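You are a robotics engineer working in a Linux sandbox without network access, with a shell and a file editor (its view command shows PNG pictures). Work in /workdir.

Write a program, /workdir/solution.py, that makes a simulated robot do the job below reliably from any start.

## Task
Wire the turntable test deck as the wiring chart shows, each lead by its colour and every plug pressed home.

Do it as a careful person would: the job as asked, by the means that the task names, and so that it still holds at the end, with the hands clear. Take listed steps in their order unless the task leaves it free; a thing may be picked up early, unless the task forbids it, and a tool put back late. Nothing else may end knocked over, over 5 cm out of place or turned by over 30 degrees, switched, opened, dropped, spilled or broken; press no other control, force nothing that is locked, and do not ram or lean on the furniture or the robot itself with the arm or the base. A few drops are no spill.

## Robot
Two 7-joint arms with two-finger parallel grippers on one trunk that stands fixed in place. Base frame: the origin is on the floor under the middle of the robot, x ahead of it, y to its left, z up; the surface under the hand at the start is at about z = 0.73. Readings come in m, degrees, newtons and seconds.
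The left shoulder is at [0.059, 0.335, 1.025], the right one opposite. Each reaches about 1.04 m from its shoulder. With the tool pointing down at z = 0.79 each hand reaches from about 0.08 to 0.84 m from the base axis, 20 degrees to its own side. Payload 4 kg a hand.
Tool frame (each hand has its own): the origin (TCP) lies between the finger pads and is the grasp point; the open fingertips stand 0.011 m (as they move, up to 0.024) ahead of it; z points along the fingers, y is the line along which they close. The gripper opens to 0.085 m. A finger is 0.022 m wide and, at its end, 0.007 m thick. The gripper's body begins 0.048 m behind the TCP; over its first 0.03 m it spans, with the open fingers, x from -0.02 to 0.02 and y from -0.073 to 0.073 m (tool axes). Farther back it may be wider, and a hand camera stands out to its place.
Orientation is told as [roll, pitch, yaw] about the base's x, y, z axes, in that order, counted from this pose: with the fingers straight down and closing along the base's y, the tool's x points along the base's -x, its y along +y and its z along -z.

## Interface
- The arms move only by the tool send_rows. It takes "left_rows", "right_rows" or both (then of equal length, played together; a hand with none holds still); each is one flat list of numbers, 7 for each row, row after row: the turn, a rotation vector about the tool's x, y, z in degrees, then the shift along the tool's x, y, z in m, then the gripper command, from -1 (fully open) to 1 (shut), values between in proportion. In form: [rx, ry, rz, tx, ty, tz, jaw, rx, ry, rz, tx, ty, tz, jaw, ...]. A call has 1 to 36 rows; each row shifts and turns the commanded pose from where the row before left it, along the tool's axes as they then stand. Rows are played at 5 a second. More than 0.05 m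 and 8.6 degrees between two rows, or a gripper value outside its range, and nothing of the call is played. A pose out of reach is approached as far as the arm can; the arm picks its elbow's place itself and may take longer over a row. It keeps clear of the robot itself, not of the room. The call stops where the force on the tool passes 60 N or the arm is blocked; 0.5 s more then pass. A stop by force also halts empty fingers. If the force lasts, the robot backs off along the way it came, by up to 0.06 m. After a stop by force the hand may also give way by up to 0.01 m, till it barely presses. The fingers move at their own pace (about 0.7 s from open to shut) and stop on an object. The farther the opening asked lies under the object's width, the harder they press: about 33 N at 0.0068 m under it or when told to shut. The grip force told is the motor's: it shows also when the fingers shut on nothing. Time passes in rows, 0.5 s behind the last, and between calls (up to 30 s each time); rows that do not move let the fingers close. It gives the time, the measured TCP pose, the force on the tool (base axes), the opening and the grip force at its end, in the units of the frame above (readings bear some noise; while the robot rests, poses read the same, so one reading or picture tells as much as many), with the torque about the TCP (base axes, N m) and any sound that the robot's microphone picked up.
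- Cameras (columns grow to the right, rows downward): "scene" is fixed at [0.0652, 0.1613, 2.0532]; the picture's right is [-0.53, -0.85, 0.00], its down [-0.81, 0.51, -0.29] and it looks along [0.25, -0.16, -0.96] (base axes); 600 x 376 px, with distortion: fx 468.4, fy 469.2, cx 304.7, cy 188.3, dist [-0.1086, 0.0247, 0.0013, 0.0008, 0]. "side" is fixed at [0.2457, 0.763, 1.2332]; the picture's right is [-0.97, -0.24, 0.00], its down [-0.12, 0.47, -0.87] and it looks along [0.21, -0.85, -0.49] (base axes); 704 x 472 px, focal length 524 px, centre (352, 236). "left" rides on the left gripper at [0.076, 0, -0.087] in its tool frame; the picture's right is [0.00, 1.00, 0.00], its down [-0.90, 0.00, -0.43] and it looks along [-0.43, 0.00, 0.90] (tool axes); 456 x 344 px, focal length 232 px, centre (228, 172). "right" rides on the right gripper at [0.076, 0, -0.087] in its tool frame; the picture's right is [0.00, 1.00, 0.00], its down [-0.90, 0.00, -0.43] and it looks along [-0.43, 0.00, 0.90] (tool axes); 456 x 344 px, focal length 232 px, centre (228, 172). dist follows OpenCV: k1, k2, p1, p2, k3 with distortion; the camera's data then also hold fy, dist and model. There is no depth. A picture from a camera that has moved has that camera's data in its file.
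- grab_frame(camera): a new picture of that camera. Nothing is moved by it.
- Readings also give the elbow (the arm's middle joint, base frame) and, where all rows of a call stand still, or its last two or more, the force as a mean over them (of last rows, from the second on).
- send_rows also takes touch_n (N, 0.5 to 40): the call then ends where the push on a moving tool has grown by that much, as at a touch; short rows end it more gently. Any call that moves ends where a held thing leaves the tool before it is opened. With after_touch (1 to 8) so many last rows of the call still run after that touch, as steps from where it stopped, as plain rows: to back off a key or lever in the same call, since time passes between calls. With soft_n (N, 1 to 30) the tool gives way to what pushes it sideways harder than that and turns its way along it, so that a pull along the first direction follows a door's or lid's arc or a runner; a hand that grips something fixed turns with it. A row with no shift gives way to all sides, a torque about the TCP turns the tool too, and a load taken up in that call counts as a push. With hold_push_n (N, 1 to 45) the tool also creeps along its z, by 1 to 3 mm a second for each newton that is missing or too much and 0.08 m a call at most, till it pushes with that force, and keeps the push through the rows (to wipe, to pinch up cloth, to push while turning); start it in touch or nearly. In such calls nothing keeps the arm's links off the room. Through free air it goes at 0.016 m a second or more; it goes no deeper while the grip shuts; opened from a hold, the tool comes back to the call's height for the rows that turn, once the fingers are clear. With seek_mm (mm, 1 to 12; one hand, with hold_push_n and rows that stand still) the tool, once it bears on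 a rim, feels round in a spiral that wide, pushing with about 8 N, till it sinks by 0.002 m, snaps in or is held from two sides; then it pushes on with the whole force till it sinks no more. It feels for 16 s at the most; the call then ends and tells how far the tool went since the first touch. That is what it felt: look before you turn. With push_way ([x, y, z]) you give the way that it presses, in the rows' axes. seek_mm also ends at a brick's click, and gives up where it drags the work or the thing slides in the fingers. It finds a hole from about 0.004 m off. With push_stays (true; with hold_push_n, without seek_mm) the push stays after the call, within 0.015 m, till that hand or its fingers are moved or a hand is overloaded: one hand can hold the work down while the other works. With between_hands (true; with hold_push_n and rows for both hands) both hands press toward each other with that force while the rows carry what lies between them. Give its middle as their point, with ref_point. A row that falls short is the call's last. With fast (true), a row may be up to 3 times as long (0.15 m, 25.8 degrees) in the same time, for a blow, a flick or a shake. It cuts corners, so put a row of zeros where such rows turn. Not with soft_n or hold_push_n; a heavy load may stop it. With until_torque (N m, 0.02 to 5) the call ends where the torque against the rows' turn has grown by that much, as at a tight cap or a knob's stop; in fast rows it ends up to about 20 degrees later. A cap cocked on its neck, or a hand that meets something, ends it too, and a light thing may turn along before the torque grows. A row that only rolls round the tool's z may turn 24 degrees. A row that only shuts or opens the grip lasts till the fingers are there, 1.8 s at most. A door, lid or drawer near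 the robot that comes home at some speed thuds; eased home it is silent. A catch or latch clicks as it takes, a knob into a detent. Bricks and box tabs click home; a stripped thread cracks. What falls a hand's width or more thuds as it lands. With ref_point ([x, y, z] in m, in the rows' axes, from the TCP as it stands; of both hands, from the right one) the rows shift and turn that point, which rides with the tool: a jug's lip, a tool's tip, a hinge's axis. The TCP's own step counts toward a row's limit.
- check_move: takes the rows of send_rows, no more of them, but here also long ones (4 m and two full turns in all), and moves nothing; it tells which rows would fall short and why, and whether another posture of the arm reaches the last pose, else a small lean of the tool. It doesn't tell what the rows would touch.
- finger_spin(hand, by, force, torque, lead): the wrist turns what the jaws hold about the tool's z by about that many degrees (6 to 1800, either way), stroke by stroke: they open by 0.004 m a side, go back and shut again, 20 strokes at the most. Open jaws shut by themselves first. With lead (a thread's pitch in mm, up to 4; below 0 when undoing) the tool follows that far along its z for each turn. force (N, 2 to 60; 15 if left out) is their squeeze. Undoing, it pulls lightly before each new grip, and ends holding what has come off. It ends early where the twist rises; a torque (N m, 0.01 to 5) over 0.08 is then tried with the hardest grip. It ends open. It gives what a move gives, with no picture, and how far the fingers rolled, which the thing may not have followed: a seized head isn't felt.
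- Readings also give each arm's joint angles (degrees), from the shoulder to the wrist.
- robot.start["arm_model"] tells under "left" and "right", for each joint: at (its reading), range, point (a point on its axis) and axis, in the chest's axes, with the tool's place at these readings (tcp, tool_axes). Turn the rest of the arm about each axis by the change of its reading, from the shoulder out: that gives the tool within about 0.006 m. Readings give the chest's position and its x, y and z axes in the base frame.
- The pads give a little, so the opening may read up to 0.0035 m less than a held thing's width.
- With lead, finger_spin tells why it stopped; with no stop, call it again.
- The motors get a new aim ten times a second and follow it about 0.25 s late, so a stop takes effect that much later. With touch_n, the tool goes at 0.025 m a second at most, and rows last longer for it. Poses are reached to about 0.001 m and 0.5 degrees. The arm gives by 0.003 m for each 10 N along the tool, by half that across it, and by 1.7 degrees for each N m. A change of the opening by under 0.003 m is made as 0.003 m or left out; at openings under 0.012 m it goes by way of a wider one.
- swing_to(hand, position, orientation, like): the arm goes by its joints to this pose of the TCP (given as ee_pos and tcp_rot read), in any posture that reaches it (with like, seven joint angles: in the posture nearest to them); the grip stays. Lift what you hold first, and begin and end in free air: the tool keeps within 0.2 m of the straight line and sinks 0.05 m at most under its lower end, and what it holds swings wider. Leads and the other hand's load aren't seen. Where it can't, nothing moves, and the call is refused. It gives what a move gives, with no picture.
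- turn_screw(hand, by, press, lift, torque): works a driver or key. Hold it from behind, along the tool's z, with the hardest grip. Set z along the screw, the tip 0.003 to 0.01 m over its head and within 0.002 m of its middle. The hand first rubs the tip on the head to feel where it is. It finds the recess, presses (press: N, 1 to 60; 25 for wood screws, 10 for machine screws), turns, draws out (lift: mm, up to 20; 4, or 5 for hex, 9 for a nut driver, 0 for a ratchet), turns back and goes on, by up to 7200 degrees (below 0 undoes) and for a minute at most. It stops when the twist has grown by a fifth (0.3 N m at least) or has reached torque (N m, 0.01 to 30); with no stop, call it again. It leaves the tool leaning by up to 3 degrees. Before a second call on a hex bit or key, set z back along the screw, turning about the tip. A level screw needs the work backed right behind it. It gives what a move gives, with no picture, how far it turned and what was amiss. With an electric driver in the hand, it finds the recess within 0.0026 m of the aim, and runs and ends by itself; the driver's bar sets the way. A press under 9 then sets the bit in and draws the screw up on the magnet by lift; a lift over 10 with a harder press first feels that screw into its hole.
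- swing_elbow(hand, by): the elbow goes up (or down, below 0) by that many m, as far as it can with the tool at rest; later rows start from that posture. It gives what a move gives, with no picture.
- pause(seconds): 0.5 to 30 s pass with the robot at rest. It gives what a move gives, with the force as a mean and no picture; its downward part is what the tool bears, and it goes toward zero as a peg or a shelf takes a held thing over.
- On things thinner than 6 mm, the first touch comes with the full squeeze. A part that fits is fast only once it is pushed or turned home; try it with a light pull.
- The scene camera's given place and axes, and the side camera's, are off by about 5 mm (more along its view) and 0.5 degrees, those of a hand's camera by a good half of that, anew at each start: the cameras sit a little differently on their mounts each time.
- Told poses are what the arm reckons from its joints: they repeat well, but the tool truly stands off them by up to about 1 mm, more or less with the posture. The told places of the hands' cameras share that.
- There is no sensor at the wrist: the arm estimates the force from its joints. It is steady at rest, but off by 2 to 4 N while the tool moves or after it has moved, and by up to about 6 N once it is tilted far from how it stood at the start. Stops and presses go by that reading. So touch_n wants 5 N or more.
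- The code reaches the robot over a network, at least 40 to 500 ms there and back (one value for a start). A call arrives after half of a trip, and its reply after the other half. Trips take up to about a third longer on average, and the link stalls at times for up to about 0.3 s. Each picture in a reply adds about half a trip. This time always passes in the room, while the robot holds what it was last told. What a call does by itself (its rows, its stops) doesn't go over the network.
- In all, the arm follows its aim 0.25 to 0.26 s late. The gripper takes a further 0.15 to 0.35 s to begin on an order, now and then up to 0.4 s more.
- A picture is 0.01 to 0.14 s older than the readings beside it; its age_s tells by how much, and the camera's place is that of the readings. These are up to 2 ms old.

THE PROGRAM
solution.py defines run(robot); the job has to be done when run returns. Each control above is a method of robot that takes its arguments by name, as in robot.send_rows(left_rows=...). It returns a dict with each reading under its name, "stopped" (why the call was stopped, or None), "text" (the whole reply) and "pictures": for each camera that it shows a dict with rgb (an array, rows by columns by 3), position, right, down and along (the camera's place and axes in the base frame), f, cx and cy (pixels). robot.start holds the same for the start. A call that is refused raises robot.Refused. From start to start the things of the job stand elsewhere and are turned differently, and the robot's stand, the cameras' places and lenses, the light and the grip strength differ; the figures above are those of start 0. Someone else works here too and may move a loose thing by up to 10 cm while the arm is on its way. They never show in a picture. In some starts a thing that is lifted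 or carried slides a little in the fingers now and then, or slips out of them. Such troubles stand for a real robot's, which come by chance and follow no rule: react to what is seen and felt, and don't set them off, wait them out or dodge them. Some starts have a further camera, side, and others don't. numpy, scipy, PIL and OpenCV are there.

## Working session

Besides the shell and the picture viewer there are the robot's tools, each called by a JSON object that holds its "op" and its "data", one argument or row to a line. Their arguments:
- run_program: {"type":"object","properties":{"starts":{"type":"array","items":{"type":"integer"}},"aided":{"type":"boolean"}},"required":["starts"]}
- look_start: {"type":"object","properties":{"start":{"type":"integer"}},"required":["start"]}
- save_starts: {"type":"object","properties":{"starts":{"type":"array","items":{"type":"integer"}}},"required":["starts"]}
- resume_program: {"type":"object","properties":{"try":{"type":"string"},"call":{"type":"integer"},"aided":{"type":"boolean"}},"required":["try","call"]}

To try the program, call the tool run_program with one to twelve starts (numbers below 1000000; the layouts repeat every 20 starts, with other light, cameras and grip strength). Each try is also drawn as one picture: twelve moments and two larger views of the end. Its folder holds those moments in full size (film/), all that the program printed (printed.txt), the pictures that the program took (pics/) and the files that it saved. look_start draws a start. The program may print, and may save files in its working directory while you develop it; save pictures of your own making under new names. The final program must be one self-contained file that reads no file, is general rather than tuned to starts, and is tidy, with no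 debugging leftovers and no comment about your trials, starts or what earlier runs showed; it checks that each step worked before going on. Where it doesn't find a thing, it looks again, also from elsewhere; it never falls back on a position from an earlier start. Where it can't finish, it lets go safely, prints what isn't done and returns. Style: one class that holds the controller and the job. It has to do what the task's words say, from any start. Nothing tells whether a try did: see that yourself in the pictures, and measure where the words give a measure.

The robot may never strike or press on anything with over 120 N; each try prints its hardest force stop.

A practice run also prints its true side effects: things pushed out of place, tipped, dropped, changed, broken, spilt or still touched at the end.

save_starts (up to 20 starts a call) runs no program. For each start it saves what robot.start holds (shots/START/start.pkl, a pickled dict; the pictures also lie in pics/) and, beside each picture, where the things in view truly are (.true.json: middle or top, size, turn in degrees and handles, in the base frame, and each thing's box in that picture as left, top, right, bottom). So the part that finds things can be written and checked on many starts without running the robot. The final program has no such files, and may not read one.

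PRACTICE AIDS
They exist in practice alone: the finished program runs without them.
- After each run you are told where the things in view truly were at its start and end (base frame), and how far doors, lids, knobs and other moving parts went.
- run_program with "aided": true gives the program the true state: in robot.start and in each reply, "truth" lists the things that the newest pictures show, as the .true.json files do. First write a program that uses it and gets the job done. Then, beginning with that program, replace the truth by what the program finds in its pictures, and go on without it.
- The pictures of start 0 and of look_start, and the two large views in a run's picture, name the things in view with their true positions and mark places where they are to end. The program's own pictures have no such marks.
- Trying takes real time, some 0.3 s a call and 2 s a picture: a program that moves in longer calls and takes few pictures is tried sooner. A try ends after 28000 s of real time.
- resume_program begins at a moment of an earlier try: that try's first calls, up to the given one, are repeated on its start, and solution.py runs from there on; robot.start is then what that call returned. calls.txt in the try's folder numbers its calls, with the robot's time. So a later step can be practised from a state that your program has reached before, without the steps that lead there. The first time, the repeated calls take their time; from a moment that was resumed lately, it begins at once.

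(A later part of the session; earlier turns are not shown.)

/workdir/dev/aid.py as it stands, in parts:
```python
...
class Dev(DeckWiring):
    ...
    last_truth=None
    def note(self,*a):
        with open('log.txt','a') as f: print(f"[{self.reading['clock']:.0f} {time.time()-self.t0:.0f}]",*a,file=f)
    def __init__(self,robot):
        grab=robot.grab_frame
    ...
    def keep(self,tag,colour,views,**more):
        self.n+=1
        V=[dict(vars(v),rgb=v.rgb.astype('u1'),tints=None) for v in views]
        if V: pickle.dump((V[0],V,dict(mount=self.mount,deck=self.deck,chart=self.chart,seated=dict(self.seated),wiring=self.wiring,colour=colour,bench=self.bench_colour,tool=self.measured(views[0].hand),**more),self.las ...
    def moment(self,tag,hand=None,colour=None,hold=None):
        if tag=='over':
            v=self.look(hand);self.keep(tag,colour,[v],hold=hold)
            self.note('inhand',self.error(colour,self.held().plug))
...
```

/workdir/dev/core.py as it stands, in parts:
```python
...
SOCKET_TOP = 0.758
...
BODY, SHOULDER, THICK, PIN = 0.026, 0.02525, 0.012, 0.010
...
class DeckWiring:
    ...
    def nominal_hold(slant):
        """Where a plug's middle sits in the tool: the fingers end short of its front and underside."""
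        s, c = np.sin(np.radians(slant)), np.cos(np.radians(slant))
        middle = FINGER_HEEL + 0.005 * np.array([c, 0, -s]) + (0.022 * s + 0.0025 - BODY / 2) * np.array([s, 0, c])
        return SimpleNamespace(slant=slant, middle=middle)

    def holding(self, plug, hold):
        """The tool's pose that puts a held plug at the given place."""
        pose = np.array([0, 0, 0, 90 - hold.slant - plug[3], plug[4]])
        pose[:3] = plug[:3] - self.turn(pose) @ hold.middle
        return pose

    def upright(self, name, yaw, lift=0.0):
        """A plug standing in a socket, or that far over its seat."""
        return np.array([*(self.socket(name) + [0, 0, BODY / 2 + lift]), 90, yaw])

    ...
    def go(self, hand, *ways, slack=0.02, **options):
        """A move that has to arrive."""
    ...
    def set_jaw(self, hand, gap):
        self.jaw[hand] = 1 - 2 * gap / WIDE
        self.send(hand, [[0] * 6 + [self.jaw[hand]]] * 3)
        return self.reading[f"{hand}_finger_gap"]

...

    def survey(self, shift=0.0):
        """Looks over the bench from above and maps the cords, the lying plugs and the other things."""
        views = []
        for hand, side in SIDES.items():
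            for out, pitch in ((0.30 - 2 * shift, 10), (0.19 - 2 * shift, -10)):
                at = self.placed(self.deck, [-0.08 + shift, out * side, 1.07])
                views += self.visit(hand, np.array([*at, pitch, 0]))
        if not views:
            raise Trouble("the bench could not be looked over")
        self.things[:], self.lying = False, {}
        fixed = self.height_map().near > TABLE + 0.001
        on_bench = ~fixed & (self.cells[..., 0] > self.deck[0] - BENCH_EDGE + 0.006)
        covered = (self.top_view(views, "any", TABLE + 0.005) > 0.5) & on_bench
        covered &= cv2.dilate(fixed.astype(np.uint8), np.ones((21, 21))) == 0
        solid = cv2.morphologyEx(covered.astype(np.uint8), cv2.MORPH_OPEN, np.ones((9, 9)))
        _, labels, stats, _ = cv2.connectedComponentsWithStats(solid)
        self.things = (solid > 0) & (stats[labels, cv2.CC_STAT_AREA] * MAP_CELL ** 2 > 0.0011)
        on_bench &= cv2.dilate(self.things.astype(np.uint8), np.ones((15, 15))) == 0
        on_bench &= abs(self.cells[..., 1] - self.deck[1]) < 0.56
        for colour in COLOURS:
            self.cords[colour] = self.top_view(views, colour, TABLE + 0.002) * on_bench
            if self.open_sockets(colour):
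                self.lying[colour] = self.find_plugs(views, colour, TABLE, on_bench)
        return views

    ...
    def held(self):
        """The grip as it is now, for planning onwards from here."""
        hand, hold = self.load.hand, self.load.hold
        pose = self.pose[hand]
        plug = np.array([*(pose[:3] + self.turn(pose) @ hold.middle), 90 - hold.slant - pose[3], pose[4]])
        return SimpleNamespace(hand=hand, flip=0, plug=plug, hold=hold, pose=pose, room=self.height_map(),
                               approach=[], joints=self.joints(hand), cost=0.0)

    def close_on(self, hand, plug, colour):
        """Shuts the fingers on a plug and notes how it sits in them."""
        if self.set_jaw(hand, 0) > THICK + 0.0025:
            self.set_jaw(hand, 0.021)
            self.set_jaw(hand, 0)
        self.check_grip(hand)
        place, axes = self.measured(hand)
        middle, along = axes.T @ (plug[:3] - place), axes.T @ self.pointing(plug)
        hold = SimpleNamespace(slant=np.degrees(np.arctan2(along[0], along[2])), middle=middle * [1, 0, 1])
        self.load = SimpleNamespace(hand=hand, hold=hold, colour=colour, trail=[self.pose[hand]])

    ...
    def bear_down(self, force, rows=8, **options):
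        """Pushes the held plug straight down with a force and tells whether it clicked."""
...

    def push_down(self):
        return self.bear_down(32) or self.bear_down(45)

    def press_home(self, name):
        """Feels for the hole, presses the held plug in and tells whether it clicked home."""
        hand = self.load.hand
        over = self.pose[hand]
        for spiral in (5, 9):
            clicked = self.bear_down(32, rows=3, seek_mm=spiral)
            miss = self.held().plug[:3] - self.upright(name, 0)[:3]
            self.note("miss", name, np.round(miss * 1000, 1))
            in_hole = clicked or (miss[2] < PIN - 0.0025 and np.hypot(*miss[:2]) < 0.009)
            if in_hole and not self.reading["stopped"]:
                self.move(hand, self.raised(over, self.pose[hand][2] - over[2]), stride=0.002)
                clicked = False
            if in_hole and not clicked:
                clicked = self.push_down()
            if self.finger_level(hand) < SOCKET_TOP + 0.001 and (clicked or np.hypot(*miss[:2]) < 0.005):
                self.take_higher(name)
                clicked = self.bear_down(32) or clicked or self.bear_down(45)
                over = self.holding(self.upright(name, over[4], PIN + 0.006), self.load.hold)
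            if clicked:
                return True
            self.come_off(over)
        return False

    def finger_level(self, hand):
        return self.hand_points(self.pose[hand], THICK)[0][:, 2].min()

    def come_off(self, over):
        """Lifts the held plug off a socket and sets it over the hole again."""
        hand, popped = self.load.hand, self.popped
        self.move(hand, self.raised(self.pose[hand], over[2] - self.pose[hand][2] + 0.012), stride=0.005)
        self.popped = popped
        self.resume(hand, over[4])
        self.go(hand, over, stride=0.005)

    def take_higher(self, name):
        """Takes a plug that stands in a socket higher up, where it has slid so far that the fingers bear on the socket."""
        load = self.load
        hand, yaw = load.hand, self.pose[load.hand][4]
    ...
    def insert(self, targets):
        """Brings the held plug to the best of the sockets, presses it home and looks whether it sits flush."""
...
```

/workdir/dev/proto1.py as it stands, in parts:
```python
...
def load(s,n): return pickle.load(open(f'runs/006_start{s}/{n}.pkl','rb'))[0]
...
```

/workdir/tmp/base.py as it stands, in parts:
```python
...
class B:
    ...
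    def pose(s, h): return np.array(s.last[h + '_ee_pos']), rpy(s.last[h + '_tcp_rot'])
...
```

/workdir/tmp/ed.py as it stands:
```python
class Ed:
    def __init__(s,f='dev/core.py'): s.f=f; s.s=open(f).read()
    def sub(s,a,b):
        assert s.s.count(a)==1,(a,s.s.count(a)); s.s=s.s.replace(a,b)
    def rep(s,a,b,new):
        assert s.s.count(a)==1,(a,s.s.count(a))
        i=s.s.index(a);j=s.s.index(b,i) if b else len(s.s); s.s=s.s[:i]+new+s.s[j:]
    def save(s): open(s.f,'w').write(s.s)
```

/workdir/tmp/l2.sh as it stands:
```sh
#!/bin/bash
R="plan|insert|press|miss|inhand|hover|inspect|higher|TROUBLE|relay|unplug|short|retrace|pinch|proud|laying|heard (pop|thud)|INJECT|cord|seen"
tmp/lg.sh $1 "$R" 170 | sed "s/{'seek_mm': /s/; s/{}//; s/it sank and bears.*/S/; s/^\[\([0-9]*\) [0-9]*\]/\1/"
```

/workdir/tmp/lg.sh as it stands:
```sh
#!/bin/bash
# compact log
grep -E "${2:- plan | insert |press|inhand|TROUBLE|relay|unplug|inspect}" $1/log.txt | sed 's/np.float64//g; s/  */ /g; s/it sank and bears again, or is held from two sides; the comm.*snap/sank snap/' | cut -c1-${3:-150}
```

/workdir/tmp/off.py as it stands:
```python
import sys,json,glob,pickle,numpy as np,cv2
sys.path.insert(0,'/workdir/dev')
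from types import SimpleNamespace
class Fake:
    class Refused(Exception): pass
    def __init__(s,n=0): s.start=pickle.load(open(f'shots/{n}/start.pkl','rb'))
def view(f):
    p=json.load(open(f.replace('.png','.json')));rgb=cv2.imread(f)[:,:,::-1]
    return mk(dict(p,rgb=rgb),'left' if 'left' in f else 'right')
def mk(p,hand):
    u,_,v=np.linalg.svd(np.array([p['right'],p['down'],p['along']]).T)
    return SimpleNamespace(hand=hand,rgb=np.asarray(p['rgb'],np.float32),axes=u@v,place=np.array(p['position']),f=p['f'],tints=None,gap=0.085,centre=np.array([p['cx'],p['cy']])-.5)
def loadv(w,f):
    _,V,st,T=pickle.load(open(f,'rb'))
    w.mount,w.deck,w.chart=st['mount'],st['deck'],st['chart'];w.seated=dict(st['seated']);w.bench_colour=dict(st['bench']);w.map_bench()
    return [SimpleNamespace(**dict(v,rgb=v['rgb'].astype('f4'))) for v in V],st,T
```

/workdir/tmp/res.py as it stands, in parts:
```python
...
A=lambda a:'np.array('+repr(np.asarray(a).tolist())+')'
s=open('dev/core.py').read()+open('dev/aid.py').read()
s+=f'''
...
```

```bash
cd /workdir && for d in runs/026_start{340,341,342,344,346,347,354,355,358,359}; do echo == $d; tmp/l2.sh $d | awk '/ insert /{blk=$0"\n"; n=0; next} /press|miss|higher|inhand|TROUBLE|pinch/{blk=blk $0"\n"; if($0~/press/)n++} /proud|TROUBLE/{if(n>1)printf "%s", blk; blk="";n=0}' | cut -c1-135; done | head -190
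```

```text
== runs/026_start340
358 insert right IN 140 15 52.0 
388 inhand err [-0.5 -1. -0.2] yaw -1 tilt 1
400 press 32 s5} None [ 0.5413 0.1063 0.7746 99.7196 14.773 ] [2.7, 0.5, 1.3] 0.0052 S
400 miss IN [-2.6 -1.9 3.6]
402 press 32  None [ 0.5417 0.1067 0.7746 101.928 14.3453] [-8.3, -9.6, 31.3] 0.005 
403 press 45  snap [ 0.5438 0.1075 0.771 100.4288 14.3158] [0.7, 0.2, 0.4] 0.0015 the force on the to
== runs/026_start341
641 insert right NO None -240 51.8 0.0
655 inhand err [-0.2 -0.8 -0.3] yaw -1 tilt 2
664 press 32 s5} None [ 0.5276 -0.1368 0.7734 98.3482 -239.6935] [0.0, 2.5, 0.5] 0.0034 S
664 miss NO [ 1.2 -1.3 2.4]
666 press 32  None [ 0.5275 -0.1369 0.7731 99.7564 -239.1941] [-6.1, -2.4, 31.0] 0.0029 
668 press 45  None [ 0.5277 -0.1366 0.7705 100.7616 -238.9629] [-7.4, -2.6, 42.9] 0.0003 
668 higher NO
680 press 32  None [ 0.528 -0.1348 0.771 90.9993 -239.0675] [-5.7, -0.8, 31.8] -0.0065 
683 press 45  None [ 0.5281 -0.1352 0.7709 91.5991 -238.9437] [-8.7, -2.7, 44.3] -0.0068 
696 press 32 s9} None [ 0.5283 -0.1373 0.7723 99.0251 -239.4244] [-0.3, 2.7, 0.6] -0.0069 S
696 miss NO [ 2. -1.8 1.3]
698 press 32  None [ 0.5285 -0.1377 0.7723 100.3623 -238.9558] [-7.6, -2.3, 32.7] -0.0072 
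701 press 45  None [ 0.5282 -0.1377 0.7721 100.8648 -238.8607] [-8.9, -3.8, 44.3] -0.0075 
701 higher NO
709 press 32  None [ 0.5274 -0.135 0.7711 90.4 -239.3741] [-2.5, -5.9, 31.5] -0.0073 
712 press 45  None [ 0.5275 -0.1351 0.7711 90.8994 -239.2458] [-4.0, -6.7, 44.8] -0.0074 
715 TROUBLE yellow the plug did not go home in NO
791 insert right NO None -270 52.0 0.0
801 inhand err [-1.8 -3. -1.2] yaw 18 tilt 16
818 press 32 s5} None [ 0.5261 -0.1374 0.7717 89.9111 -274.0935] [2.0, -5.8, 8.3] 0.0041 
818 miss NO [-0.3 -1.8 0.7]
822 press 32  None [ 0.5267 -0.1326 0.7683 91.1127 -269.4398] [2.2, -5.2, 31.6] 0.0005 
824 press 45  None [ 0.5266 -0.1326 0.7678 91.5111 -269.3019] [0.3, -7.5, 45.1] -0.0 
824 higher NO
834 TROUBLE yellow the fingers are 22.0 mm apart, so they hold no plug
== runs/026_start342
137 insert left OUT 60 0 51.9 
164 inhand err [-0.1 0.1 0.3] yaw 0 tilt 0
172 press 32 s5} snap [ 0.4931 0.0863 0.7712 100.0766 0.9351] [2.5, 0.8, 1.3] 0.0006 S
172 miss OUT [-1.5 0.1 0.2]
172 higher OUT
179 press 32  None [ 0.4957 0.086 0.7703 91.8004 1.3576] [-3.6, 5.2, 32.8] 0.0069 
254 insert left COM None 45 51.8 0.0
269 inhand err [ 0.3 0. -1.3] yaw -0 tilt 0
278 press 32 s5} None [ 0.4761 0.0041 0.7729 98.7945 45.2901] [0.8, -1.1, 2.5] 0.0031 S
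278 miss COM [-1.3 -1. 1.9]
280 press 32  None [ 0.4761 0.004 0.7729 99.8979 45.6434] [-6.3, 3.7, 32.2] 0.0029 
282 press 45  None [ 0.4764 0.0041 0.7703 99.1964 45.6254] [-8.9, 6.3, 45.1] 0.0004 
282 higher COM
290 press 32  None [ 0.4772 0.0052 0.771 90.4999 45.6206] [-11.8, 2.0, 32.5] -0.0051 
292 press 45  None [ 0.477 0.0051 0.771 91.1002 45.7598] [-14.8, 4.1, 45.4] -0.0053 
305 press 32 s9} None [ 0.4771 0.0055 0.7739 94.0018 44.819 ] [-0.4, 0.6, 0.4] -0.0029 S
305 miss COM [-0.3 0.3 2.9]
307 press 32  None [ 0.4769 0.0052 0.7739 95.5046 45.4712] [-8.6, 3.6, 31.8] -0.0032 
309 press 45  None [ 0.4748 0.0029 0.7684 94.8088 45.5433] [-14.0, 4.1, 45.3] -0.0086 
309 higher COM
322 press 32  None [ 0.4771 0.005 0.7713 91.4985 45.4 ] [-7.4, 2.6, 31.1] -0.0075 
325 press 45  None [ 0.4769 0.0048 0.7713 92.2986 45.6394] [-10.7, 4.2, 44.9] -0.0077 
328 TROUBLE red the plug did not go home in COM
415 insert right COM None -15 38.9 0.0
426 inhand err [-0.9 0. -0.9] yaw 34 tilt 4
433 press 32 s5} None [ 0.4791 0.0048 0.7735 99.2582 -16.8692] [-0.9, 1.8, 2.1] 0.0029 S
433 miss COM [ 1.7 -0.4 2.5]
436 press 32  None [ 0.4793 0.005 0.7726 100.6571 -17.2139] [-9.3, -3.0, 32.2] 0.0018 
438 press 45  None [ 0.4793 0.0049 0.7719 101.2561 -17.4452] [-12.6, -5.2, 44.8] 0.001 
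438 higher COM
446 press 32  None [ 0.4778 0.0065 0.771 90.1 -17.5387] [-9.0, -4.5, 31.2] -0.0011 
448 press 45  None [ 0.4776 0.0065 0.771 90.7001 -17.6758] [-11.0, -6.1, 45.1] -0.0012 
466 press 32 s9} None [ 0.4749 0.0068 0.7716 96.023 -17.6105] [-1.3, 1.3, 0.8] -0.0016 S
466 miss COM [-2.5 1.6 0.6]
468 press 32  None [ 0.4747 0.0066 0.7712 97.6392 -18.2666] [-10.7, -3.7, 32.2] -0.0024 
470 press 45  None [ 0.4747 0.0066 0.7711 98.1419 -18.3765] [-13.8, -6.0, 45.5] -0.0025 
470 higher COM
479 press 32  None [ 0.4778 0.0068 0.7711 90.2 -17.8988] [-13.1, -3.9, 32.7] -0.0035 
481 press 45  None [ 0.4778 0.0068 0.771 90.7 -18.1023] [-16.2, -6.5, 45.3] -0.0037 
485 TROUBLE red the plug did not go home in COM
572 insert right COM None -255 58.5 0.0
586 inhand err [ 0.8 -1.9 -2.9] yaw -3 tilt 9
598 press 32 s5} None [ 0.4775 0.002 0.7688 98.1693 -254.7373] [0.5, 3.2, 2.5] 0.0001 S
598 miss COM [ 0.1 -3.1 -2.2]
600 press 32  None [ 0.4781 0.0021 0.769 98.3733 -254.2256] [-10.5, 1.8, 48.5] 0.0002 
601 press 45  None [ 0.4783 0.0022 0.7689 98.1583 -253.9864] [-0.2, 2.5, 1.2] 0.0002 the force on the to
601 higher COM
608 press 32  None [ 0.4776 0.0049 0.7703 91.6039 -253.5546] [-5.2, -2.9, 31.4] 0.0065 
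610 press 45  None [ 0.4772 0.0054 0.7637 92.0018 -253.497 ] [-6.8, -6.6, 45.2] -0.0002 
629 press 32 s9} None [ 0.4773 0.0048 0.7643 96.7995 -255.0818] [0.2, 2.7, 2.6] -0.0001 S
629 miss COM [-0.1 -0.4 -6.7]
631 press 32  None [ 0.4773 0.0047 0.7643 98.2009 -254.5434] [-4.9, -3.5, 29.8] -0.0002 
633 press 45  None [ 0.4773 0.0048 0.7644 98.1994 -254.0919] [0.1, 3.9, 3.3] -0.0001 the force on the to
633 higher COM
640 press 32  snap [ 0.4776 0.0052 0.7695 91.1003 -253.6595] [-6.6, -5.2, 32.2] 0.006 
657 insert right COM None -285 58.8 -0.03
667 inhand err [ 0.6 -0.3 -1.6] yaw 0 tilt 3
685 press 32 s5} None [ 0.4761 0.0043 0.7753 91.6178 -289.7131] [-1.5, -1.3, 8.8] 0.008 
685 miss COM [-1.2 -0.8 4.3]
689 press 32  snap [ 0.477 0.005 0.7704 91.5021 -284.8949] [-4.6, -6.5, 31.5] 0.0031 
706 insert right COM None -255 58.8 0.03
716 inhand err [ 0.6 1.1 -0.6] yaw 1 tilt 4
724 press 32 s5} None [ 0.4773 0.0046 0.7737 98.6046 -254.4002] [0.8, 1.9, 2.5] 0.006 S
724 miss COM [-0.1 -0.5 2.7]
726 press 32  None [ 0.4771 0.0046 0.7734 100.1163 -254.0393] [-4.4, -4.6, 30.7] 0.0056 
728 press 45  None [ 0.4769 0.005 0.772 99.4265 -253.9858] [0.2, 2.4, 2.0] 0.0043 the force on the to
739 press 32 s9} None [ 0.4767 0.0054 0.7717 98.8329 -253.8515] [0.9, 1.2, 3.0] 0.004 S
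739 miss COM [-0.7 0.3 0.7]
741 press 32  None [ 0.4769 0.0052 0.7714 99.2528 -253.2952] [-3.6, -1.6, 41.8] 0.0036 
742 press 45  None [ 0.4768 0.0051 0.7709 98.956 -252.8795] [-1.1, 0.8, 3.1] 0.0032 the force on the to
746 TROUBLE red the plug did not go home in COM
832 insert left COM None 255 45.2 0.0
843 inhand err [-0.1 0.7 -0. ] yaw 0 tilt 6
861 press 32 s5} None [ 0.4775 0.0076 0.775 91.459 254.69 ] [-1.7, -2.1, 8.4] 0.0063 
861 miss COM [0.2 2.4 4. ]
864 press 32  snap [ 0.4779 0.007 0.7703 90.9492 254.2721] [-8.1, 4.7, 32.1] 0.0017 
== runs/026_start344
150 insert left OUT 120 75 52.1 
178 inhand err [-0.1 -0.7 0.9] yaw -0 tilt 3
196 press 32 s5} None [ 0.5434 0.1357 0.7739 90.2619 71.7662] [1.4, -2.9, 7.9] 0.0054 
196 miss OUT [-0.2 -0.7 2.9]
199 press 32  snap [ 0.5439 0.1352 0.7718 91.1594 75.1604] [-5.7, -5.1, 31.7] 0.0032 
476 insert left IN None 255 52.2 0.0
492 inhand err [-0.3 0.4 -0.9] yaw 2 tilt 0
497 press 32 s5} snap [ 0.5439 0.2081 0.7705 97.1105 253.214 ] [-0.6, 0.6, 0.2] 0.001 S
497 miss IN [ 0.3 -0.3 -0.5]
497 higher IN
504 press 32  None [ 0.5439 0.2078 0.7706 91.4025 252.7439] [-7.3, 4.5, 31.3] 0.0066 
701 insert right A None -30 58.4 0.0
712 inhand err [-0.2 0.3 -0.4] yaw 1 tilt 1
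718 press 32 s5} snap [ 0.4545 -0.0253 0.769 97.8148 -31.5085] [-1.6, 1.6, 2.2] 0.0002 S
718 miss A [ 0.7 -0.6 -2. ]
718 higher A
725 press 32  None [ 0.454 -0.025 0.7705 91.6003 -32.0532] [-8.6, -3.8, 32.2] 0.0064 
== runs/026_start346
316 insert left COM None 15 58.4 0.0
333 inhand err [ 0.9 -0.4 0.5] yaw 44 tilt 1
351 press 32 s5} None [ 0.5343 0.007 0.7754 90.6222 14.2284] [0.6, -6.3, 8.2] 0.007 
351 miss COM [7. 1.7 4.4]
355 press 32  None [ 0.5335 0.0067 0.7749 92.0154 15.4174] [4.4, -4.2, 31.0] 0.0064 
357 press 45  None [ 0.5334 0.0067 0.7749 92.8185 15.5608] [-0.5, -1.0, 45.9] 0.0063 
367 press 32 s9} None [ 0.5167 0.0059 0.7715 90.4495 15.7523] [0.1, 0.8, -0.1] 0.0032 S
367 miss COM [-10.6 0.7 0.5]
371 TROUBLE red the plug did not go home in COM
542 insert left IN 90 15 52.0 
572 inhand err [ 0.3 -0.8 0.7] yaw 0 tilt 3
590 press 32 s5} None [ 0.5441 0.1579 0.7761 92.6995 13.0757] [-1.9, -2.6, 7.0] 0.0068 
590 miss IN [-0.7 -0.3 5.1]
593 press 32  snap [ 0.5447 0.1576 0.7727 91.7904 15.1386] [-9.3, -1.6, 32.0] 0.0034 
== runs/026_start347
376 insert right COM None 0 52.0 0.0
389 inhand err [-0.2 0. 1.3] yaw 0 tilt 2
407 press 32 s5} None [ 0.4763 -0.0441 0.7737 90.7339 2.4045] [-0.3, -11.9, 9.4] 0.0052 
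407 miss COM [-1.1 0.5 2.7]
411 press 32  None [ 0.4773 -0.0444 0.7714 91.2303 -0.5797] [-6.4, -15.9, 32.0] 0.0028 
413 press 45  None [ 0.4774 -0.0443 0.7689 91.5303 -0.5785] [-7.5, -15.4, 44.7] 0.0003 
413 higher COM
421 press 32  None [ 0.4774 -0.0419 0.771 90. -0.1345] [-5.0, -11.7, 32.3] 0.0 
423 press 45  None [ 0.4772 -0.0419 0.7711 90.4997 -0.0787] [-7.8, -13.2, 43.6] 0.0 
423 TROUBLE red the fingers are 14.8 mm apart, so they hold no plug
501 press 32  None [ 0.4944 0.0362 0.7715 89.9002 -0.1552] [-6.7, 7.8, 32.3] 0.004 
503 press 45  None [ 0.4941 0.0363 0.7711 89.9008 -0.2254] [-9.4, 10.2, 46.3] 0.0036 
694 insert left COM None 60 45.1 0.0
705 inhand err [ 0.3 0.7 -12.6] yaw -36 tilt 177
712 press 32 s5} None [ 0.4733 -0.0499 0.7609 96.7581 61.5933] [0.4, 1.3, 2.8] -0.0088 S
712 miss COM [ -4.1 -5.2 -10.1]
714 press 32  None [ 0.4729 -0.0499 0.7607 97.3438 62.1961] [-9.7, 10.3, 32.1] -0.0091 
717 press 45  None [ 0.4731 -0.0498 0.7607 97.7431 62.361 ] [-11.8, 10.5, 45.1] -0.0092 
728 press 32 s9} None [ 0.4721 -0.05 0.7594 92.1501 60.3461] [-0.3, 2.3, 4.1] -0.0095 S
728 miss COM [ -5.3 -5.3 -11.6]
731 press 32  None [ 0.4724 -0.05 0.7591 92.7744 60.8992] [-8.9, 8.9, 31.5] -0.0099 
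733 press 45  None [ 0.472 -0.0501 0.7592 93.09 61.1426] [-12.8, 12.2, 45.0] -0.0098 
738 TROUBLE red the plug did not go home in COM
1014 insert right COM None -30 51.6 0.0
1028 inhand err [-0.5 0.6 -3.1] yaw -0 tilt 1
1034 press 32 s5} None [ 0.4755 -0.0441 0.7697 99.1978 -31.8427] [0.2, -4.6, 0.1] -0.0012 S
1034 miss COM [-1.9 0.6 -1.3]
1036 press 32  None [ 0.4734 -0.0419 0.7622 96.73 -32.8804] [-12.8, -8.3, 49.6] -0.0084 
1038 press 45  None [ 0.4702 -0.037 0.7623 95.9736 -32.3954] [-3.2, -1.6, 2.5] -0.0081 the force on the to
1038 TROUBLE red the fingers are 0.0 mm apart, so they hold no plug
1570 insert right B -120 -75 52.1 
1600 inhand err [ 0.3 0.3 -0.2] yaw -0 tilt 1
1618 press 32 s5} None [ 0.4041 -0.0247 0.7752 90.4482 -71.6793] [-0.1, -5.7, 6.1] 0.0067 
1618 miss B [-0.5 0.3 4.2]
1622 press 32  snap [ 0.404 -0.0243 0.7709 91.1488 -75.0797] [-4.6, -8.9, 31.9] 0.0022 
== runs/026_start354
742 insert right B -120 -60 58.4 
769 inhand err [ 0.6 0.1 -0.2] yaw 0 tilt 1
787 press 32 s5} None [ 0.4536 0.0249 0.7769 91.6069 -61.3607] [2.4, 3.5, 7.0] 0.0089 
787 miss B [-0.8 -0.2 5.9]
790 press 32  snap [ 0.4539 0.0248 0.7716 90.9024 -60.4701] [-3.2, 1.0, 31.8] 0.0037 
== runs/026_start355
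903 insert left A None 30 52.1 0.0
914 inhand err [-0.2 0.1 1. ] yaw 0 tilt 0
932 press 32 s5} None [ 0.449 -0.1272 0.7764 91.3856 28.6312] [3.0, 0.7, 11.6] 0.0072 
932 miss A [-5.7 -2.7 5.4]
```

```bash
cd /workdir && python tmp/ov.py 3 runs/026_start3{40,41,42,46,47} runs/021_start3{21,24,26,27,31,34,35,37,38,39} runs/020_start3* && python -c "
import cv2;print(cv2.imread('tmp/s.png').shape)"
```

```text
(1300, 1300, 3)
```

View /workdir/tmp/s.png

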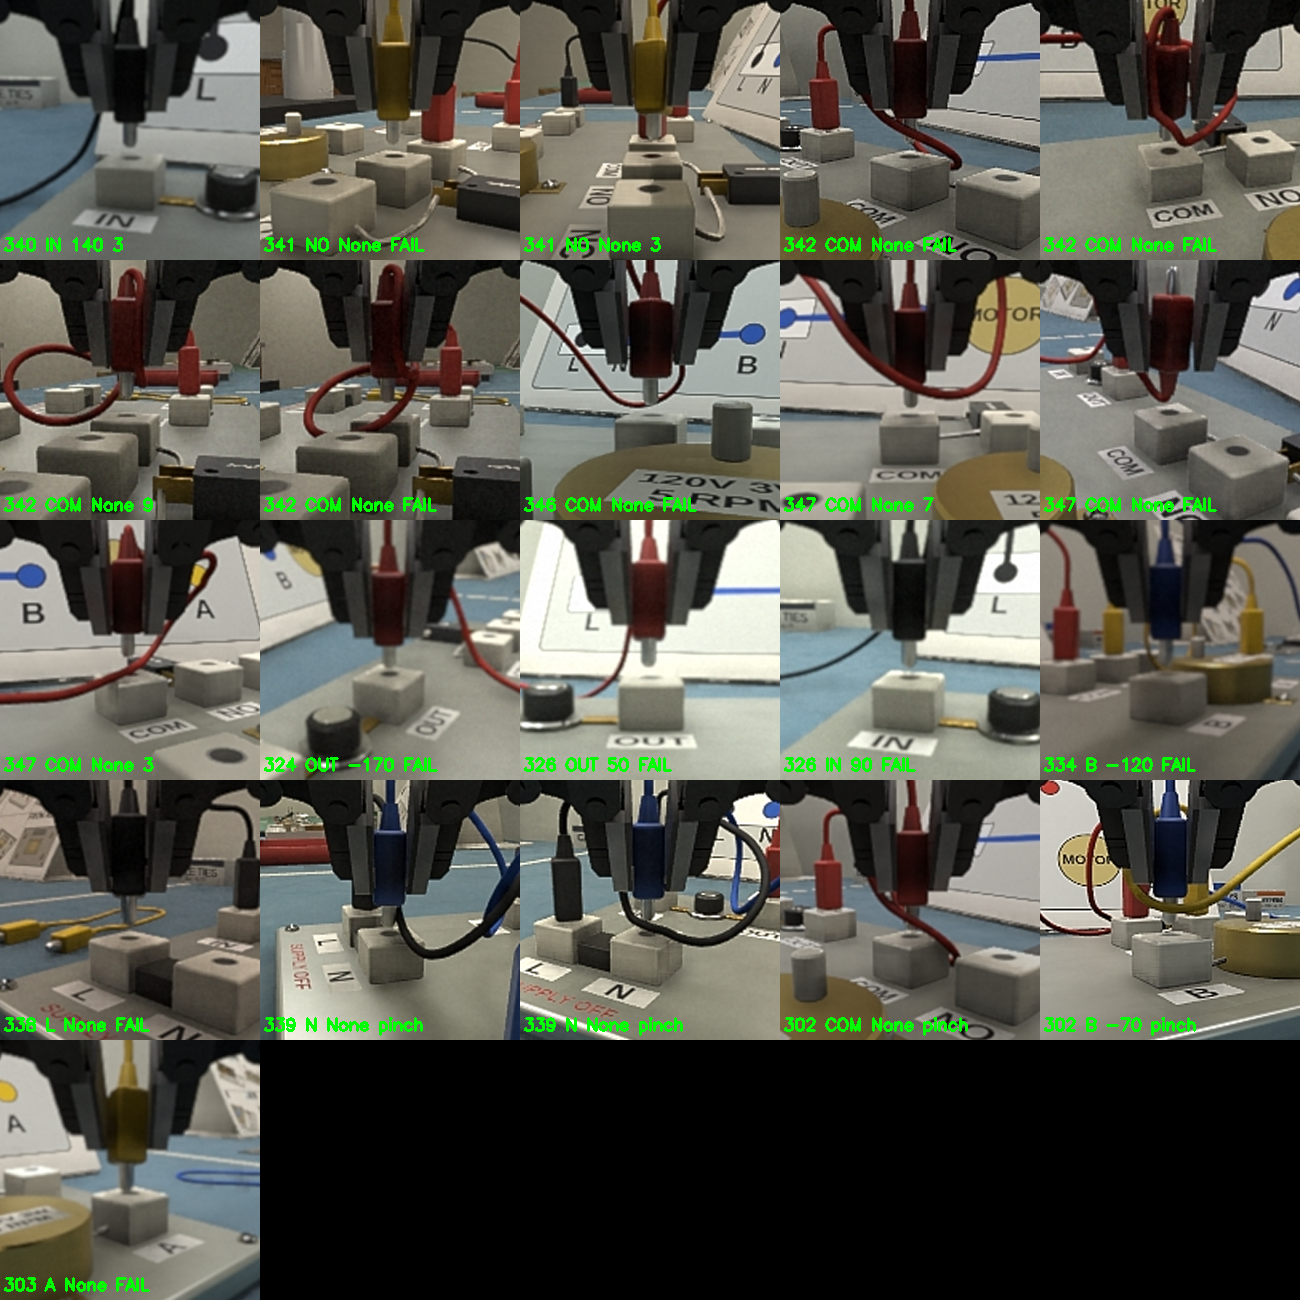

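```bash
cd /workdir && python - <<'E'
import sys; sys.path.insert(0,'tmp')
from ed import Ed
e=Ed()
e.rep('''    def push_down(self):''','''    def finger_level(self, hand):''','''    def push_down(self):
        """Presses the held plug in, harder if need be, eases off again and tells whether it clicked."""
        clicked = self.bear_down(32) or self.bear_down(42)
        self.bear_down(6, rows=5)
        return clicked

    def in_hole(self, name):
        miss = self.held().plug[:3] - self.upright(name, 0)[:3]
        self.note("miss", name, np.round(miss * 1000, 1))
        return miss[2] < PIN - 0.0025 and np.hypot(*miss[:2]) < 0.009

    def enter(self, name, over):
        """Sets the held plug's pin into a socket, feeling for the hole if it comes down on the rim."""
        for spiral in (5, 9):
            self.bear_down(10)
            self.moment("touch", self.load.hand, self.load.colour, self.load.hold)
            if self.in_hole(name):
                return True
            self.bear_down(10, rows=3, seek_mm=spiral)
            self.moment("touch", self.load.hand, self.load.colour, self.load.hold)
            if self.reading["stopped"] and self.in_hole(name):
                return True
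            self.come_off(over)
        return False

    def press_home(self, name):
        """Presses the held plug into the socket under it and tells whether it clicked home."""
        hand = self.load.hand
        over = self.pose[hand]
        if not self.enter(name, over):
            return False
        clicked = self.push_down()
        if self.finger_level(hand) < SOCKET_TOP + 0.001:
            self.take_higher(name)
            clicked = self.push_down() or clicked
        if not clicked:
            self.come_off(over)
        return clicked

''')
e.sub('''        self.set_jaw(hand, 0.021)
        self.go(hand, self.holding(self.upright(name, yaw, 0.005), self.nominal_hold(load.hold.slant)), stride=0.004)
''','''        self.set_jaw(hand, 0.021)
        higher = self.holding(self.upright(name, yaw, 0.005), self.nominal_hold(load.hold.slant))
        self.go(hand, higher, stride=0.004)
        self.go(hand, higher, slack=0.003)
''')
e.save()
e=Ed('dev/aid.py')
e.sub("if tag=='over':","if tag in ('over','touch'):")
e.sub("self.keep(tag,colour,[v],hold=hold)","self.keep(tag,colour,[v],hold=hold,name=self.cur)")
e.sub("    def survey(self","    def press_home(self,name):\n        return super().press_home(name)\n    cur=None\n    def survey(self")
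e.sub("    def note(self,*a):\n","    def note(self,*a):\n        if a[0]=='insert': self.cur=a[2]\n")
e.sub("    def press_home(self,name):\n        return super().press_home(name)\n","")
e.save()
E
cat dev/core.py dev/aid.py > solution.py; python -c "import solution"; du -sh runs; df -h . | tail -1
```

```text
5.8G	runs
/dev/vda        252G  7.4G   74G  10% /
```

{"op": "run_program", "data": {
  "starts": [351,357,347,342,341,346],
  "aided": true
}}

```text
start 351: the program ran to its end; ended at 1989 s after 1022 calls; force stops 0; side effects: none; picture: runs/029_start351/film.png
truly, at the start (base frame, m): black lead middle [0.434, -0.233, 0.733]; black plug middle [0.338, -0.238, 0.736], turned -59.0 degrees; black plug middle [0.361, -0.276, 0.736], turned -59.0 degrees; red lead middle [0.344, 0.171, 0.733]; red plug middle [0.258, 0.196, 0.736], turned -102.0 degrees; red plug middle [0.249, 0.153, 0.736], turned -102.0 degrees; yellow lead middle [0.498, 0.128, 0.733]; yellow plug middle [0.43, 0.189, 0.736], turned -122.0 degrees; yellow plug middle [0.406, 0.152, 0.736], turned -122.0 degrees; blue lead middle [0.336, -0.322, 0.733]; blue plug middle [0.251, -0.282, 0.736], turned -102.0 degrees; blue plug middle [0.242, -0.325, 0.736], turned -102.0 degrees; wiring chart middle [0.666, 0.057, 0.863], turned -94.0 degrees; scrap tray middle [0.419, 0.465, 0.742], turned -90.0 degrees; display lens middle [0.319, -0.5, 0.737], turned -85.0 degrees; cable tie carton middle [0.839, 0.33, 0.75], turned -94.0 degrees
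truly, at the end (base frame, m): black lead middle [0.467, 0.092, 0.791]; black plug middle [0.494, 0.058, 0.767], turned -76.0 degrees; black plug middle [0.404, 0.055, 0.767], turned 45.0 degrees; red lead middle [0.471, -0.022, 0.796]; red plug middle [0.477, -0.095, 0.767], turned -44.0 degrees; red plug middle [0.494, -0.014, 0.767], turned -3.0 degrees; yellow lead middle [0.444, -0.185, 0.787]; yellow plug middle [0.477, -0.135, 0.767], turned 102.0 degrees; yellow plug middle [0.404, -0.175, 0.767], turned 46.0 degrees; blue lead middle [0.444, -0.032, 0.806]; blue plug middle [0.404, -0.075, 0.767], turned -75.0 degrees; blue plug middle [0.404, 0.015, 0.767], turned -119.0 degrees; circuit board middle [0.319, -0.635, 0.742], turned -92.0 degrees; rack hook middle [0.392, 0.612, 0.762], turned -90.0 degrees; display lens middle [0.319, -0.5, 0.737], turned -85.0 degrees; snap rivet middle [0.412, 0.765, 0.759], turned -90.0 degrees
The red lead needs another go: the fingers are 0.0 mm apart, so they hold no plug.
The red lead needs another go: the plug did not go home in OUT.
The yellow lead needs another go: the fingers are 0.0 mm apart, so they hold no plug.
The blue lead needs another go: the plug did not go home in B.
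The deck is wired as the chart shows.

start 357: the program ran to its end; ended at 1431 s after 868 calls; force stops 0; side effects: none; picture: runs/029_start357/film.png
truly, at the start (base frame, m): black lead middle [0.441, -0.156, 0.733]; black plug middle [0.382, -0.082, 0.736], turned -101.0 degrees; black plug middle [0.373, -0.125, 0.736], turned -101.0 degrees; red lead middle [0.589, 0.217, 0.733]; red plug middle [0.502, 0.252, 0.736], turned -98.0 degrees; red plug middle [0.496, 0.209, 0.736], turned -99.0 degrees; yellow lead middle [0.486, 0.195, 0.733]; yellow plug middle [0.4, 0.231, 0.736], turned -100.0 degrees; yellow plug middle [0.392, 0.188, 0.736], turned -100.0 degrees; blue lead middle [0.459, -0.314, 0.733]; blue plug middle [0.379, -0.265, 0.736], turned -108.0 degrees; blue plug middle [0.366, -0.307, 0.736], turned -108.0 degrees; display lens middle [0.419, -0.45, 0.737], turned -85.0 degrees
truly, at the end (base frame, m): black lead middle [0.55, 0.062, 0.795]; black plug middle [0.594, 0.108, 0.767], turned -90.0 degrees; black plug middle [0.504, 0.105, 0.767], turned -121.0 degrees; red lead middle [0.626, -0.012, 0.804]; red plug middle [0.577, -0.045, 0.767], turned -180.0 degrees; red plug middle [0.594, 0.036, 0.767], turned -60.0 degrees; yellow lead middle [0.561, -0.115, 0.798]; yellow plug middle [0.577, -0.085, 0.767], turned -149.0 degrees; yellow plug middle [0.504, -0.125, 0.767], turned -104.0 degrees; blue lead middle [0.541, 0.026, 0.813]; blue plug middle [0.504, 0.065, 0.767], turned 104.0 degrees; blue plug middle [0.504, -0.025, 0.767], turned -135.0 degrees; circuit board middle [0.419, -0.585, 0.742], turned -92.0 degrees; rack hook middle [0.492, 0.662, 0.762], turned -90.0 degrees; display lens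 middle [0.419, -0.45, 0.737], turned -85.0 degrees; scrap tray middle [0.519, 0.515, 0.742], turned -90.0 degrees
The red lead needs another go: the plug did not go home in OUT.
The yellow lead needs another go: the plug did not go home in NO.
The deck is wired as the chart shows.

start 347: the program ran to its end; ended at 1424 s after 715 calls; force stops 0; side effects: none; picture: runs/029_start347/film.png
truly, at the start (base frame, m): black lead middle [0.391, -0.251, 0.733]; black plug middle [0.328, -0.183, 0.736], turned -125.0 degrees; black plug middle [0.303, -0.219, 0.736], turned -122.0 degrees; red lead middle [0.499, 0.363, 0.733]; red plug middle [0.406, 0.374, 0.736], turned -83.0 degrees; red plug middle [0.411, 0.33, 0.736], turned -83.0 degrees; yellow lead middle [0.352, 0.139, 0.742]; yellow plug middle [0.307, 0.133, 0.736], turned -113.0 degrees; yellow plug middle [0.29, 0.092, 0.736], turned -113.0 degrees; blue lead middle [0.354, -0.259, 0.734]; blue plug middle [0.266, -0.291, 0.736], turned -55.0 degrees; blue plug middle [0.29, -0.328, 0.736], turned -56.0 degrees; wiring chart middle [0.683, -0.048, 0.863], turned -106.0 degrees; scrap tray middle [0.419, 0.515, 0.742], turned -90.0 degrees
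truly, at the end (base frame, m): black lead middle [0.47, 0.066, 0.787]; black plug middle [0.494, 0.108, 0.767], turned -135.0 degrees; black plug middle [0.404, 0.105, 0.767], turned -120.0 degrees; red lead middle [0.47, -0.029, 0.792]; red plug middle [0.494, 0.036, 0.767], turned -93.0 degrees; red plug middle [0.477, -0.045, 0.767], turned 90.0 degrees; yellow lead middle [0.472, -0.099, 0.781]; yellow plug middle [0.476, -0.085, 0.767], turned 134.0 degrees; yellow plug middle [0.404, -0.125, 0.767], turned -135.0 degrees; blue lead middle [0.427, 0.039, 0.807]; blue plug middle [0.403, 0.065, 0.767], turned 31.0 degrees; blue plug middle [0.404, -0.025, 0.767], turned -165.0 degrees; circuit board middle [0.319, -0.585, 0.742], turned -92.0 degrees; rack hook middle [0.392, 0.662, 0.762], turned -90.0 degrees; display lens middle [0.319, -0.45, 0.737], turned -85.0 degrees; scrap tray middle [0.419, 0.515, 0.742], turned -90.0 degrees
The yellow lead needs another go: the plug did not go home in NO.
The deck is wired as the chart shows.

start 342: the program ran to its end; ended at 2698 s after 1413 calls; force stops 0; side effects: none; picture: runs/029_start342/film.png
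truly, at the start (base frame, m): black lead middle [0.349, -0.116, 0.738]; black plug middle [0.264, -0.078, 0.736], turned -101.0 degrees; black plug middle [0.256, -0.121, 0.736], turned -101.0 degrees; red lead middle [0.409, 0.308, 0.734]; red plug middle [0.334, 0.357, 0.736], turned -116.0 degrees; red plug middle [0.314, 0.317, 0.736], turned -116.0 degrees; yellow lead middle [0.482, 0.304, 0.733]; yellow plug middle [0.389, 0.309, 0.736], turned -80.0 degrees; yellow plug middle [0.397, 0.266, 0.736], turned -80.0 degrees; blue lead middle [0.505, -0.204, 0.733]; blue plug middle [0.412, -0.22, 0.736], turned -67.0 degrees; blue plug middle [0.43, -0.26, 0.736], turned -67.0 degrees; wiring chart middle [0.737, 0.036, 0.863], turned -104.0 degrees; scrap tray middle [0.419, 0.565, 0.742], turned -90.0 degrees; cable tie carton middle [0.839, 0.43, 0.75], turned -94.0 degrees; display lens middle [0.319, -0.4, 0.737], turned -85.0 degrees
truly, at the end (base frame, m): black lead middle [0.437, 0.175, 0.809]; black plug middle [0.404, 0.155, 0.767], turned 134.0 degrees; black plug middle [0.494, 0.158, 0.767], turned 119.0 degrees; red lead middle [0.508, 0.041, 0.781]; red plug middle [0.494, 0.086, 0.767], turned 163.0 degrees; red plug middle [0.477, 0.005, 0.767], turned 88.0 degrees; yellow lead middle [0.435, -0.007, 0.805]; yellow plug middle [0.404, -0.075, 0.767], turned -76.0 degrees; yellow plug middle [0.477, -0.035, 0.767], turned -14.0 degrees; blue lead middle [0.424, 0.098, 0.812]; blue plug middle [0.404, 0.025, 0.767], turned -59.0 degrees; blue plug middle [0.404, 0.115, 0.767], turned -120.0 degrees; circuit board middle [0.319, -0.535, 0.742], turned -92.0 degrees; rack hook middle [0.392, 0.712, 0.762], turned -90.0 degrees; scrap tray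 middle [0.419, 0.565, 0.742], turned -90.0 degrees; display lens middle [0.319, -0.4, 0.737], turned -85.0 degrees
The red lead needs another go: the plug did not go home in OUT.
The red lead needs another go: the plug did not go home in OUT.
The red lead needs another go: the plug did not go home in OUT.
The black lead needs another go: the plug did not go home in L.
The black lead needs another go: the plug did not go home in IN.
The black lead needs another go: the plug did not go home in IN.
The blue lead needs another go: the fingers are 0.0 mm apart, so they hold no plug.
The blue lead needs another go: the plug did not go home in N.
The blue lead needs another go: the plug did not go home in B.
The deck is wired as the chart shows.

start 341: the program ran to its end; ended at 1274 s after 762 calls; force stops 0; side effects: none; picture: runs/029_start341/film.png
truly, at the start (base frame, m): black lead middle [0.398, -0.215, 0.734]; black plug middle [0.358, -0.127, 0.736], turned -124.0 degrees; black plug middle [0.334, -0.164, 0.736], turned -124.0 degrees; red lead middle [0.401, 0.231, 0.733]; red plug middle [0.309, 0.246, 0.736], turned -86.0 degrees; red plug middle [0.312, 0.202, 0.736], turned -86.0 degrees; yellow lead middle [0.443, 0.144, 0.733]; yellow plug middle [0.349, 0.146, 0.736], turned -78.0 degrees; yellow plug middle [0.358, 0.103, 0.736], turned -78.0 degrees; blue lead middle [0.438, -0.253, 0.733]; blue plug middle [0.348, -0.228, 0.736], turned -92.0 degrees; blue plug middle [0.346, -0.272, 0.736], turned -92.0 degrees; display lens middle [0.369, -0.5, 0.737], turned -85.0 degrees; backing plate middle [0.554, -0.605, 0.736], turned -88.0 degrees; wiring chart middle [0.717, -0.004, 0.863], turned -80.0 degrees; circuit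 board middle [0.369, -0.635, 0.742], turned -92.0 degrees
truly, at the end (base frame, m): black lead middle [0.491, 0.015, 0.789]; black plug middle [0.544, 0.058, 0.767], turned 180.0 degrees; black plug middle [0.454, 0.055, 0.767], turned -134.0 degrees; red lead middle [0.58, -0.071, 0.804]; red plug middle [0.544, -0.014, 0.767], turned -150.0 degrees; red plug middle [0.527, -0.095, 0.767], turned -60.0 degrees; yellow lead middle [0.479, -0.136, 0.79]; yellow plug middle [0.454, -0.175, 0.767], turned -64.0 degrees; yellow plug middle [0.527, -0.135, 0.767], turned -150.0 degrees; blue lead middle [0.487, -0.031, 0.81]; blue plug middle [0.454, -0.075, 0.767], turned 30.0 degrees; blue plug middle [0.454, 0.015, 0.767], turned -75.0 degrees; circuit board middle [0.369, -0.635, 0.742], turned -92.0 degrees; rack hook middle [0.442, 0.612, 0.762], turned -90.0 degrees; display lens middle [0.369, -0.5, 0.737], turned -85.0 degrees; charred hook middle [0.542, 0.612, 0.762], turned -90.0 degrees
The red lead needs another go: the plug did not go home in COM.
The black lead needs another go: the plug did not go home in IN.
The deck is wired as the chart shows.

start 346: the program ran to its end; ended at 1291 s after 742 calls; force stops 0; side effects: none; picture: runs/029_start346/film.png
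truly, at the start (base frame, m): black lead middle [0.383, -0.099, 0.733]; black plug middle [0.317, -0.033, 0.736], turned -92.0 degrees; black plug middle [0.316, -0.077, 0.736], turned -92.0 degrees; red lead middle [0.391, 0.262, 0.733]; red plug middle [0.321, 0.325, 0.736], turned -119.0 degrees; red plug middle [0.3, 0.286, 0.736], turned -119.0 degrees; yellow lead middle [0.419, 0.201, 0.734]; yellow plug middle [0.349, 0.212, 0.736], turned -115.0 degrees; yellow plug middle [0.33, 0.172, 0.736], turned -115.0 degrees; blue lead middle [0.535, -0.307, 0.733]; blue plug middle [0.444, -0.286, 0.736], turned -89.0 degrees; blue plug middle [0.444, -0.33, 0.736], turned -89.0 degrees; wiring chart middle [0.774, -0.022, 0.863], turned -100.0 degrees; display lens middle [0.369, -0.4, 0.737], turned -85.0 degrees; scrap tray middle [0.469, 0.565, 0.742], turned -90.0 degrees; backing plate middle [0.554, -0.505, 0.736], turned -88.0 degrees
truly, at the end (base frame, m): black lead middle [0.507, 0.18, 0.835]; black plug middle [0.544, 0.158, 0.767], turned -76.0 degrees; black plug middle [0.454, 0.155, 0.767], turned 0.0 degrees; red lead middle [0.552, 0.035, 0.782]; red plug middle [0.544, 0.086, 0.767], turned 60.0 degrees; red plug middle [0.527, 0.005, 0.767], turned 90.0 degrees; yellow lead middle [0.489, -0.028, 0.793]; yellow plug middle [0.527, -0.035, 0.767], turned -165.0 degrees; yellow plug middle [0.454, -0.075, 0.767], turned -164.0 degrees; blue lead middle [0.503, 0.075, 0.817]; blue plug middle [0.454, 0.115, 0.767], turned -62.0 degrees; blue plug middle [0.454, 0.025, 0.767], turned -74.0 degrees; circuit board middle [0.369, -0.535, 0.742], turned -92.0 degrees; rack hook middle [0.442, 0.712, 0.762], turned -90.0 degrees; scrap tray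 middle [0.469, 0.565, 0.742], turned -90.0 degrees; display lens middle [0.369, -0.4, 0.737], turned -85.0 degrees
The red lead needs another go: the plug did not go home in OUT.
The yellow lead needs another go: the plug did not go home in A.
The deck is wired as the chart shows.
```

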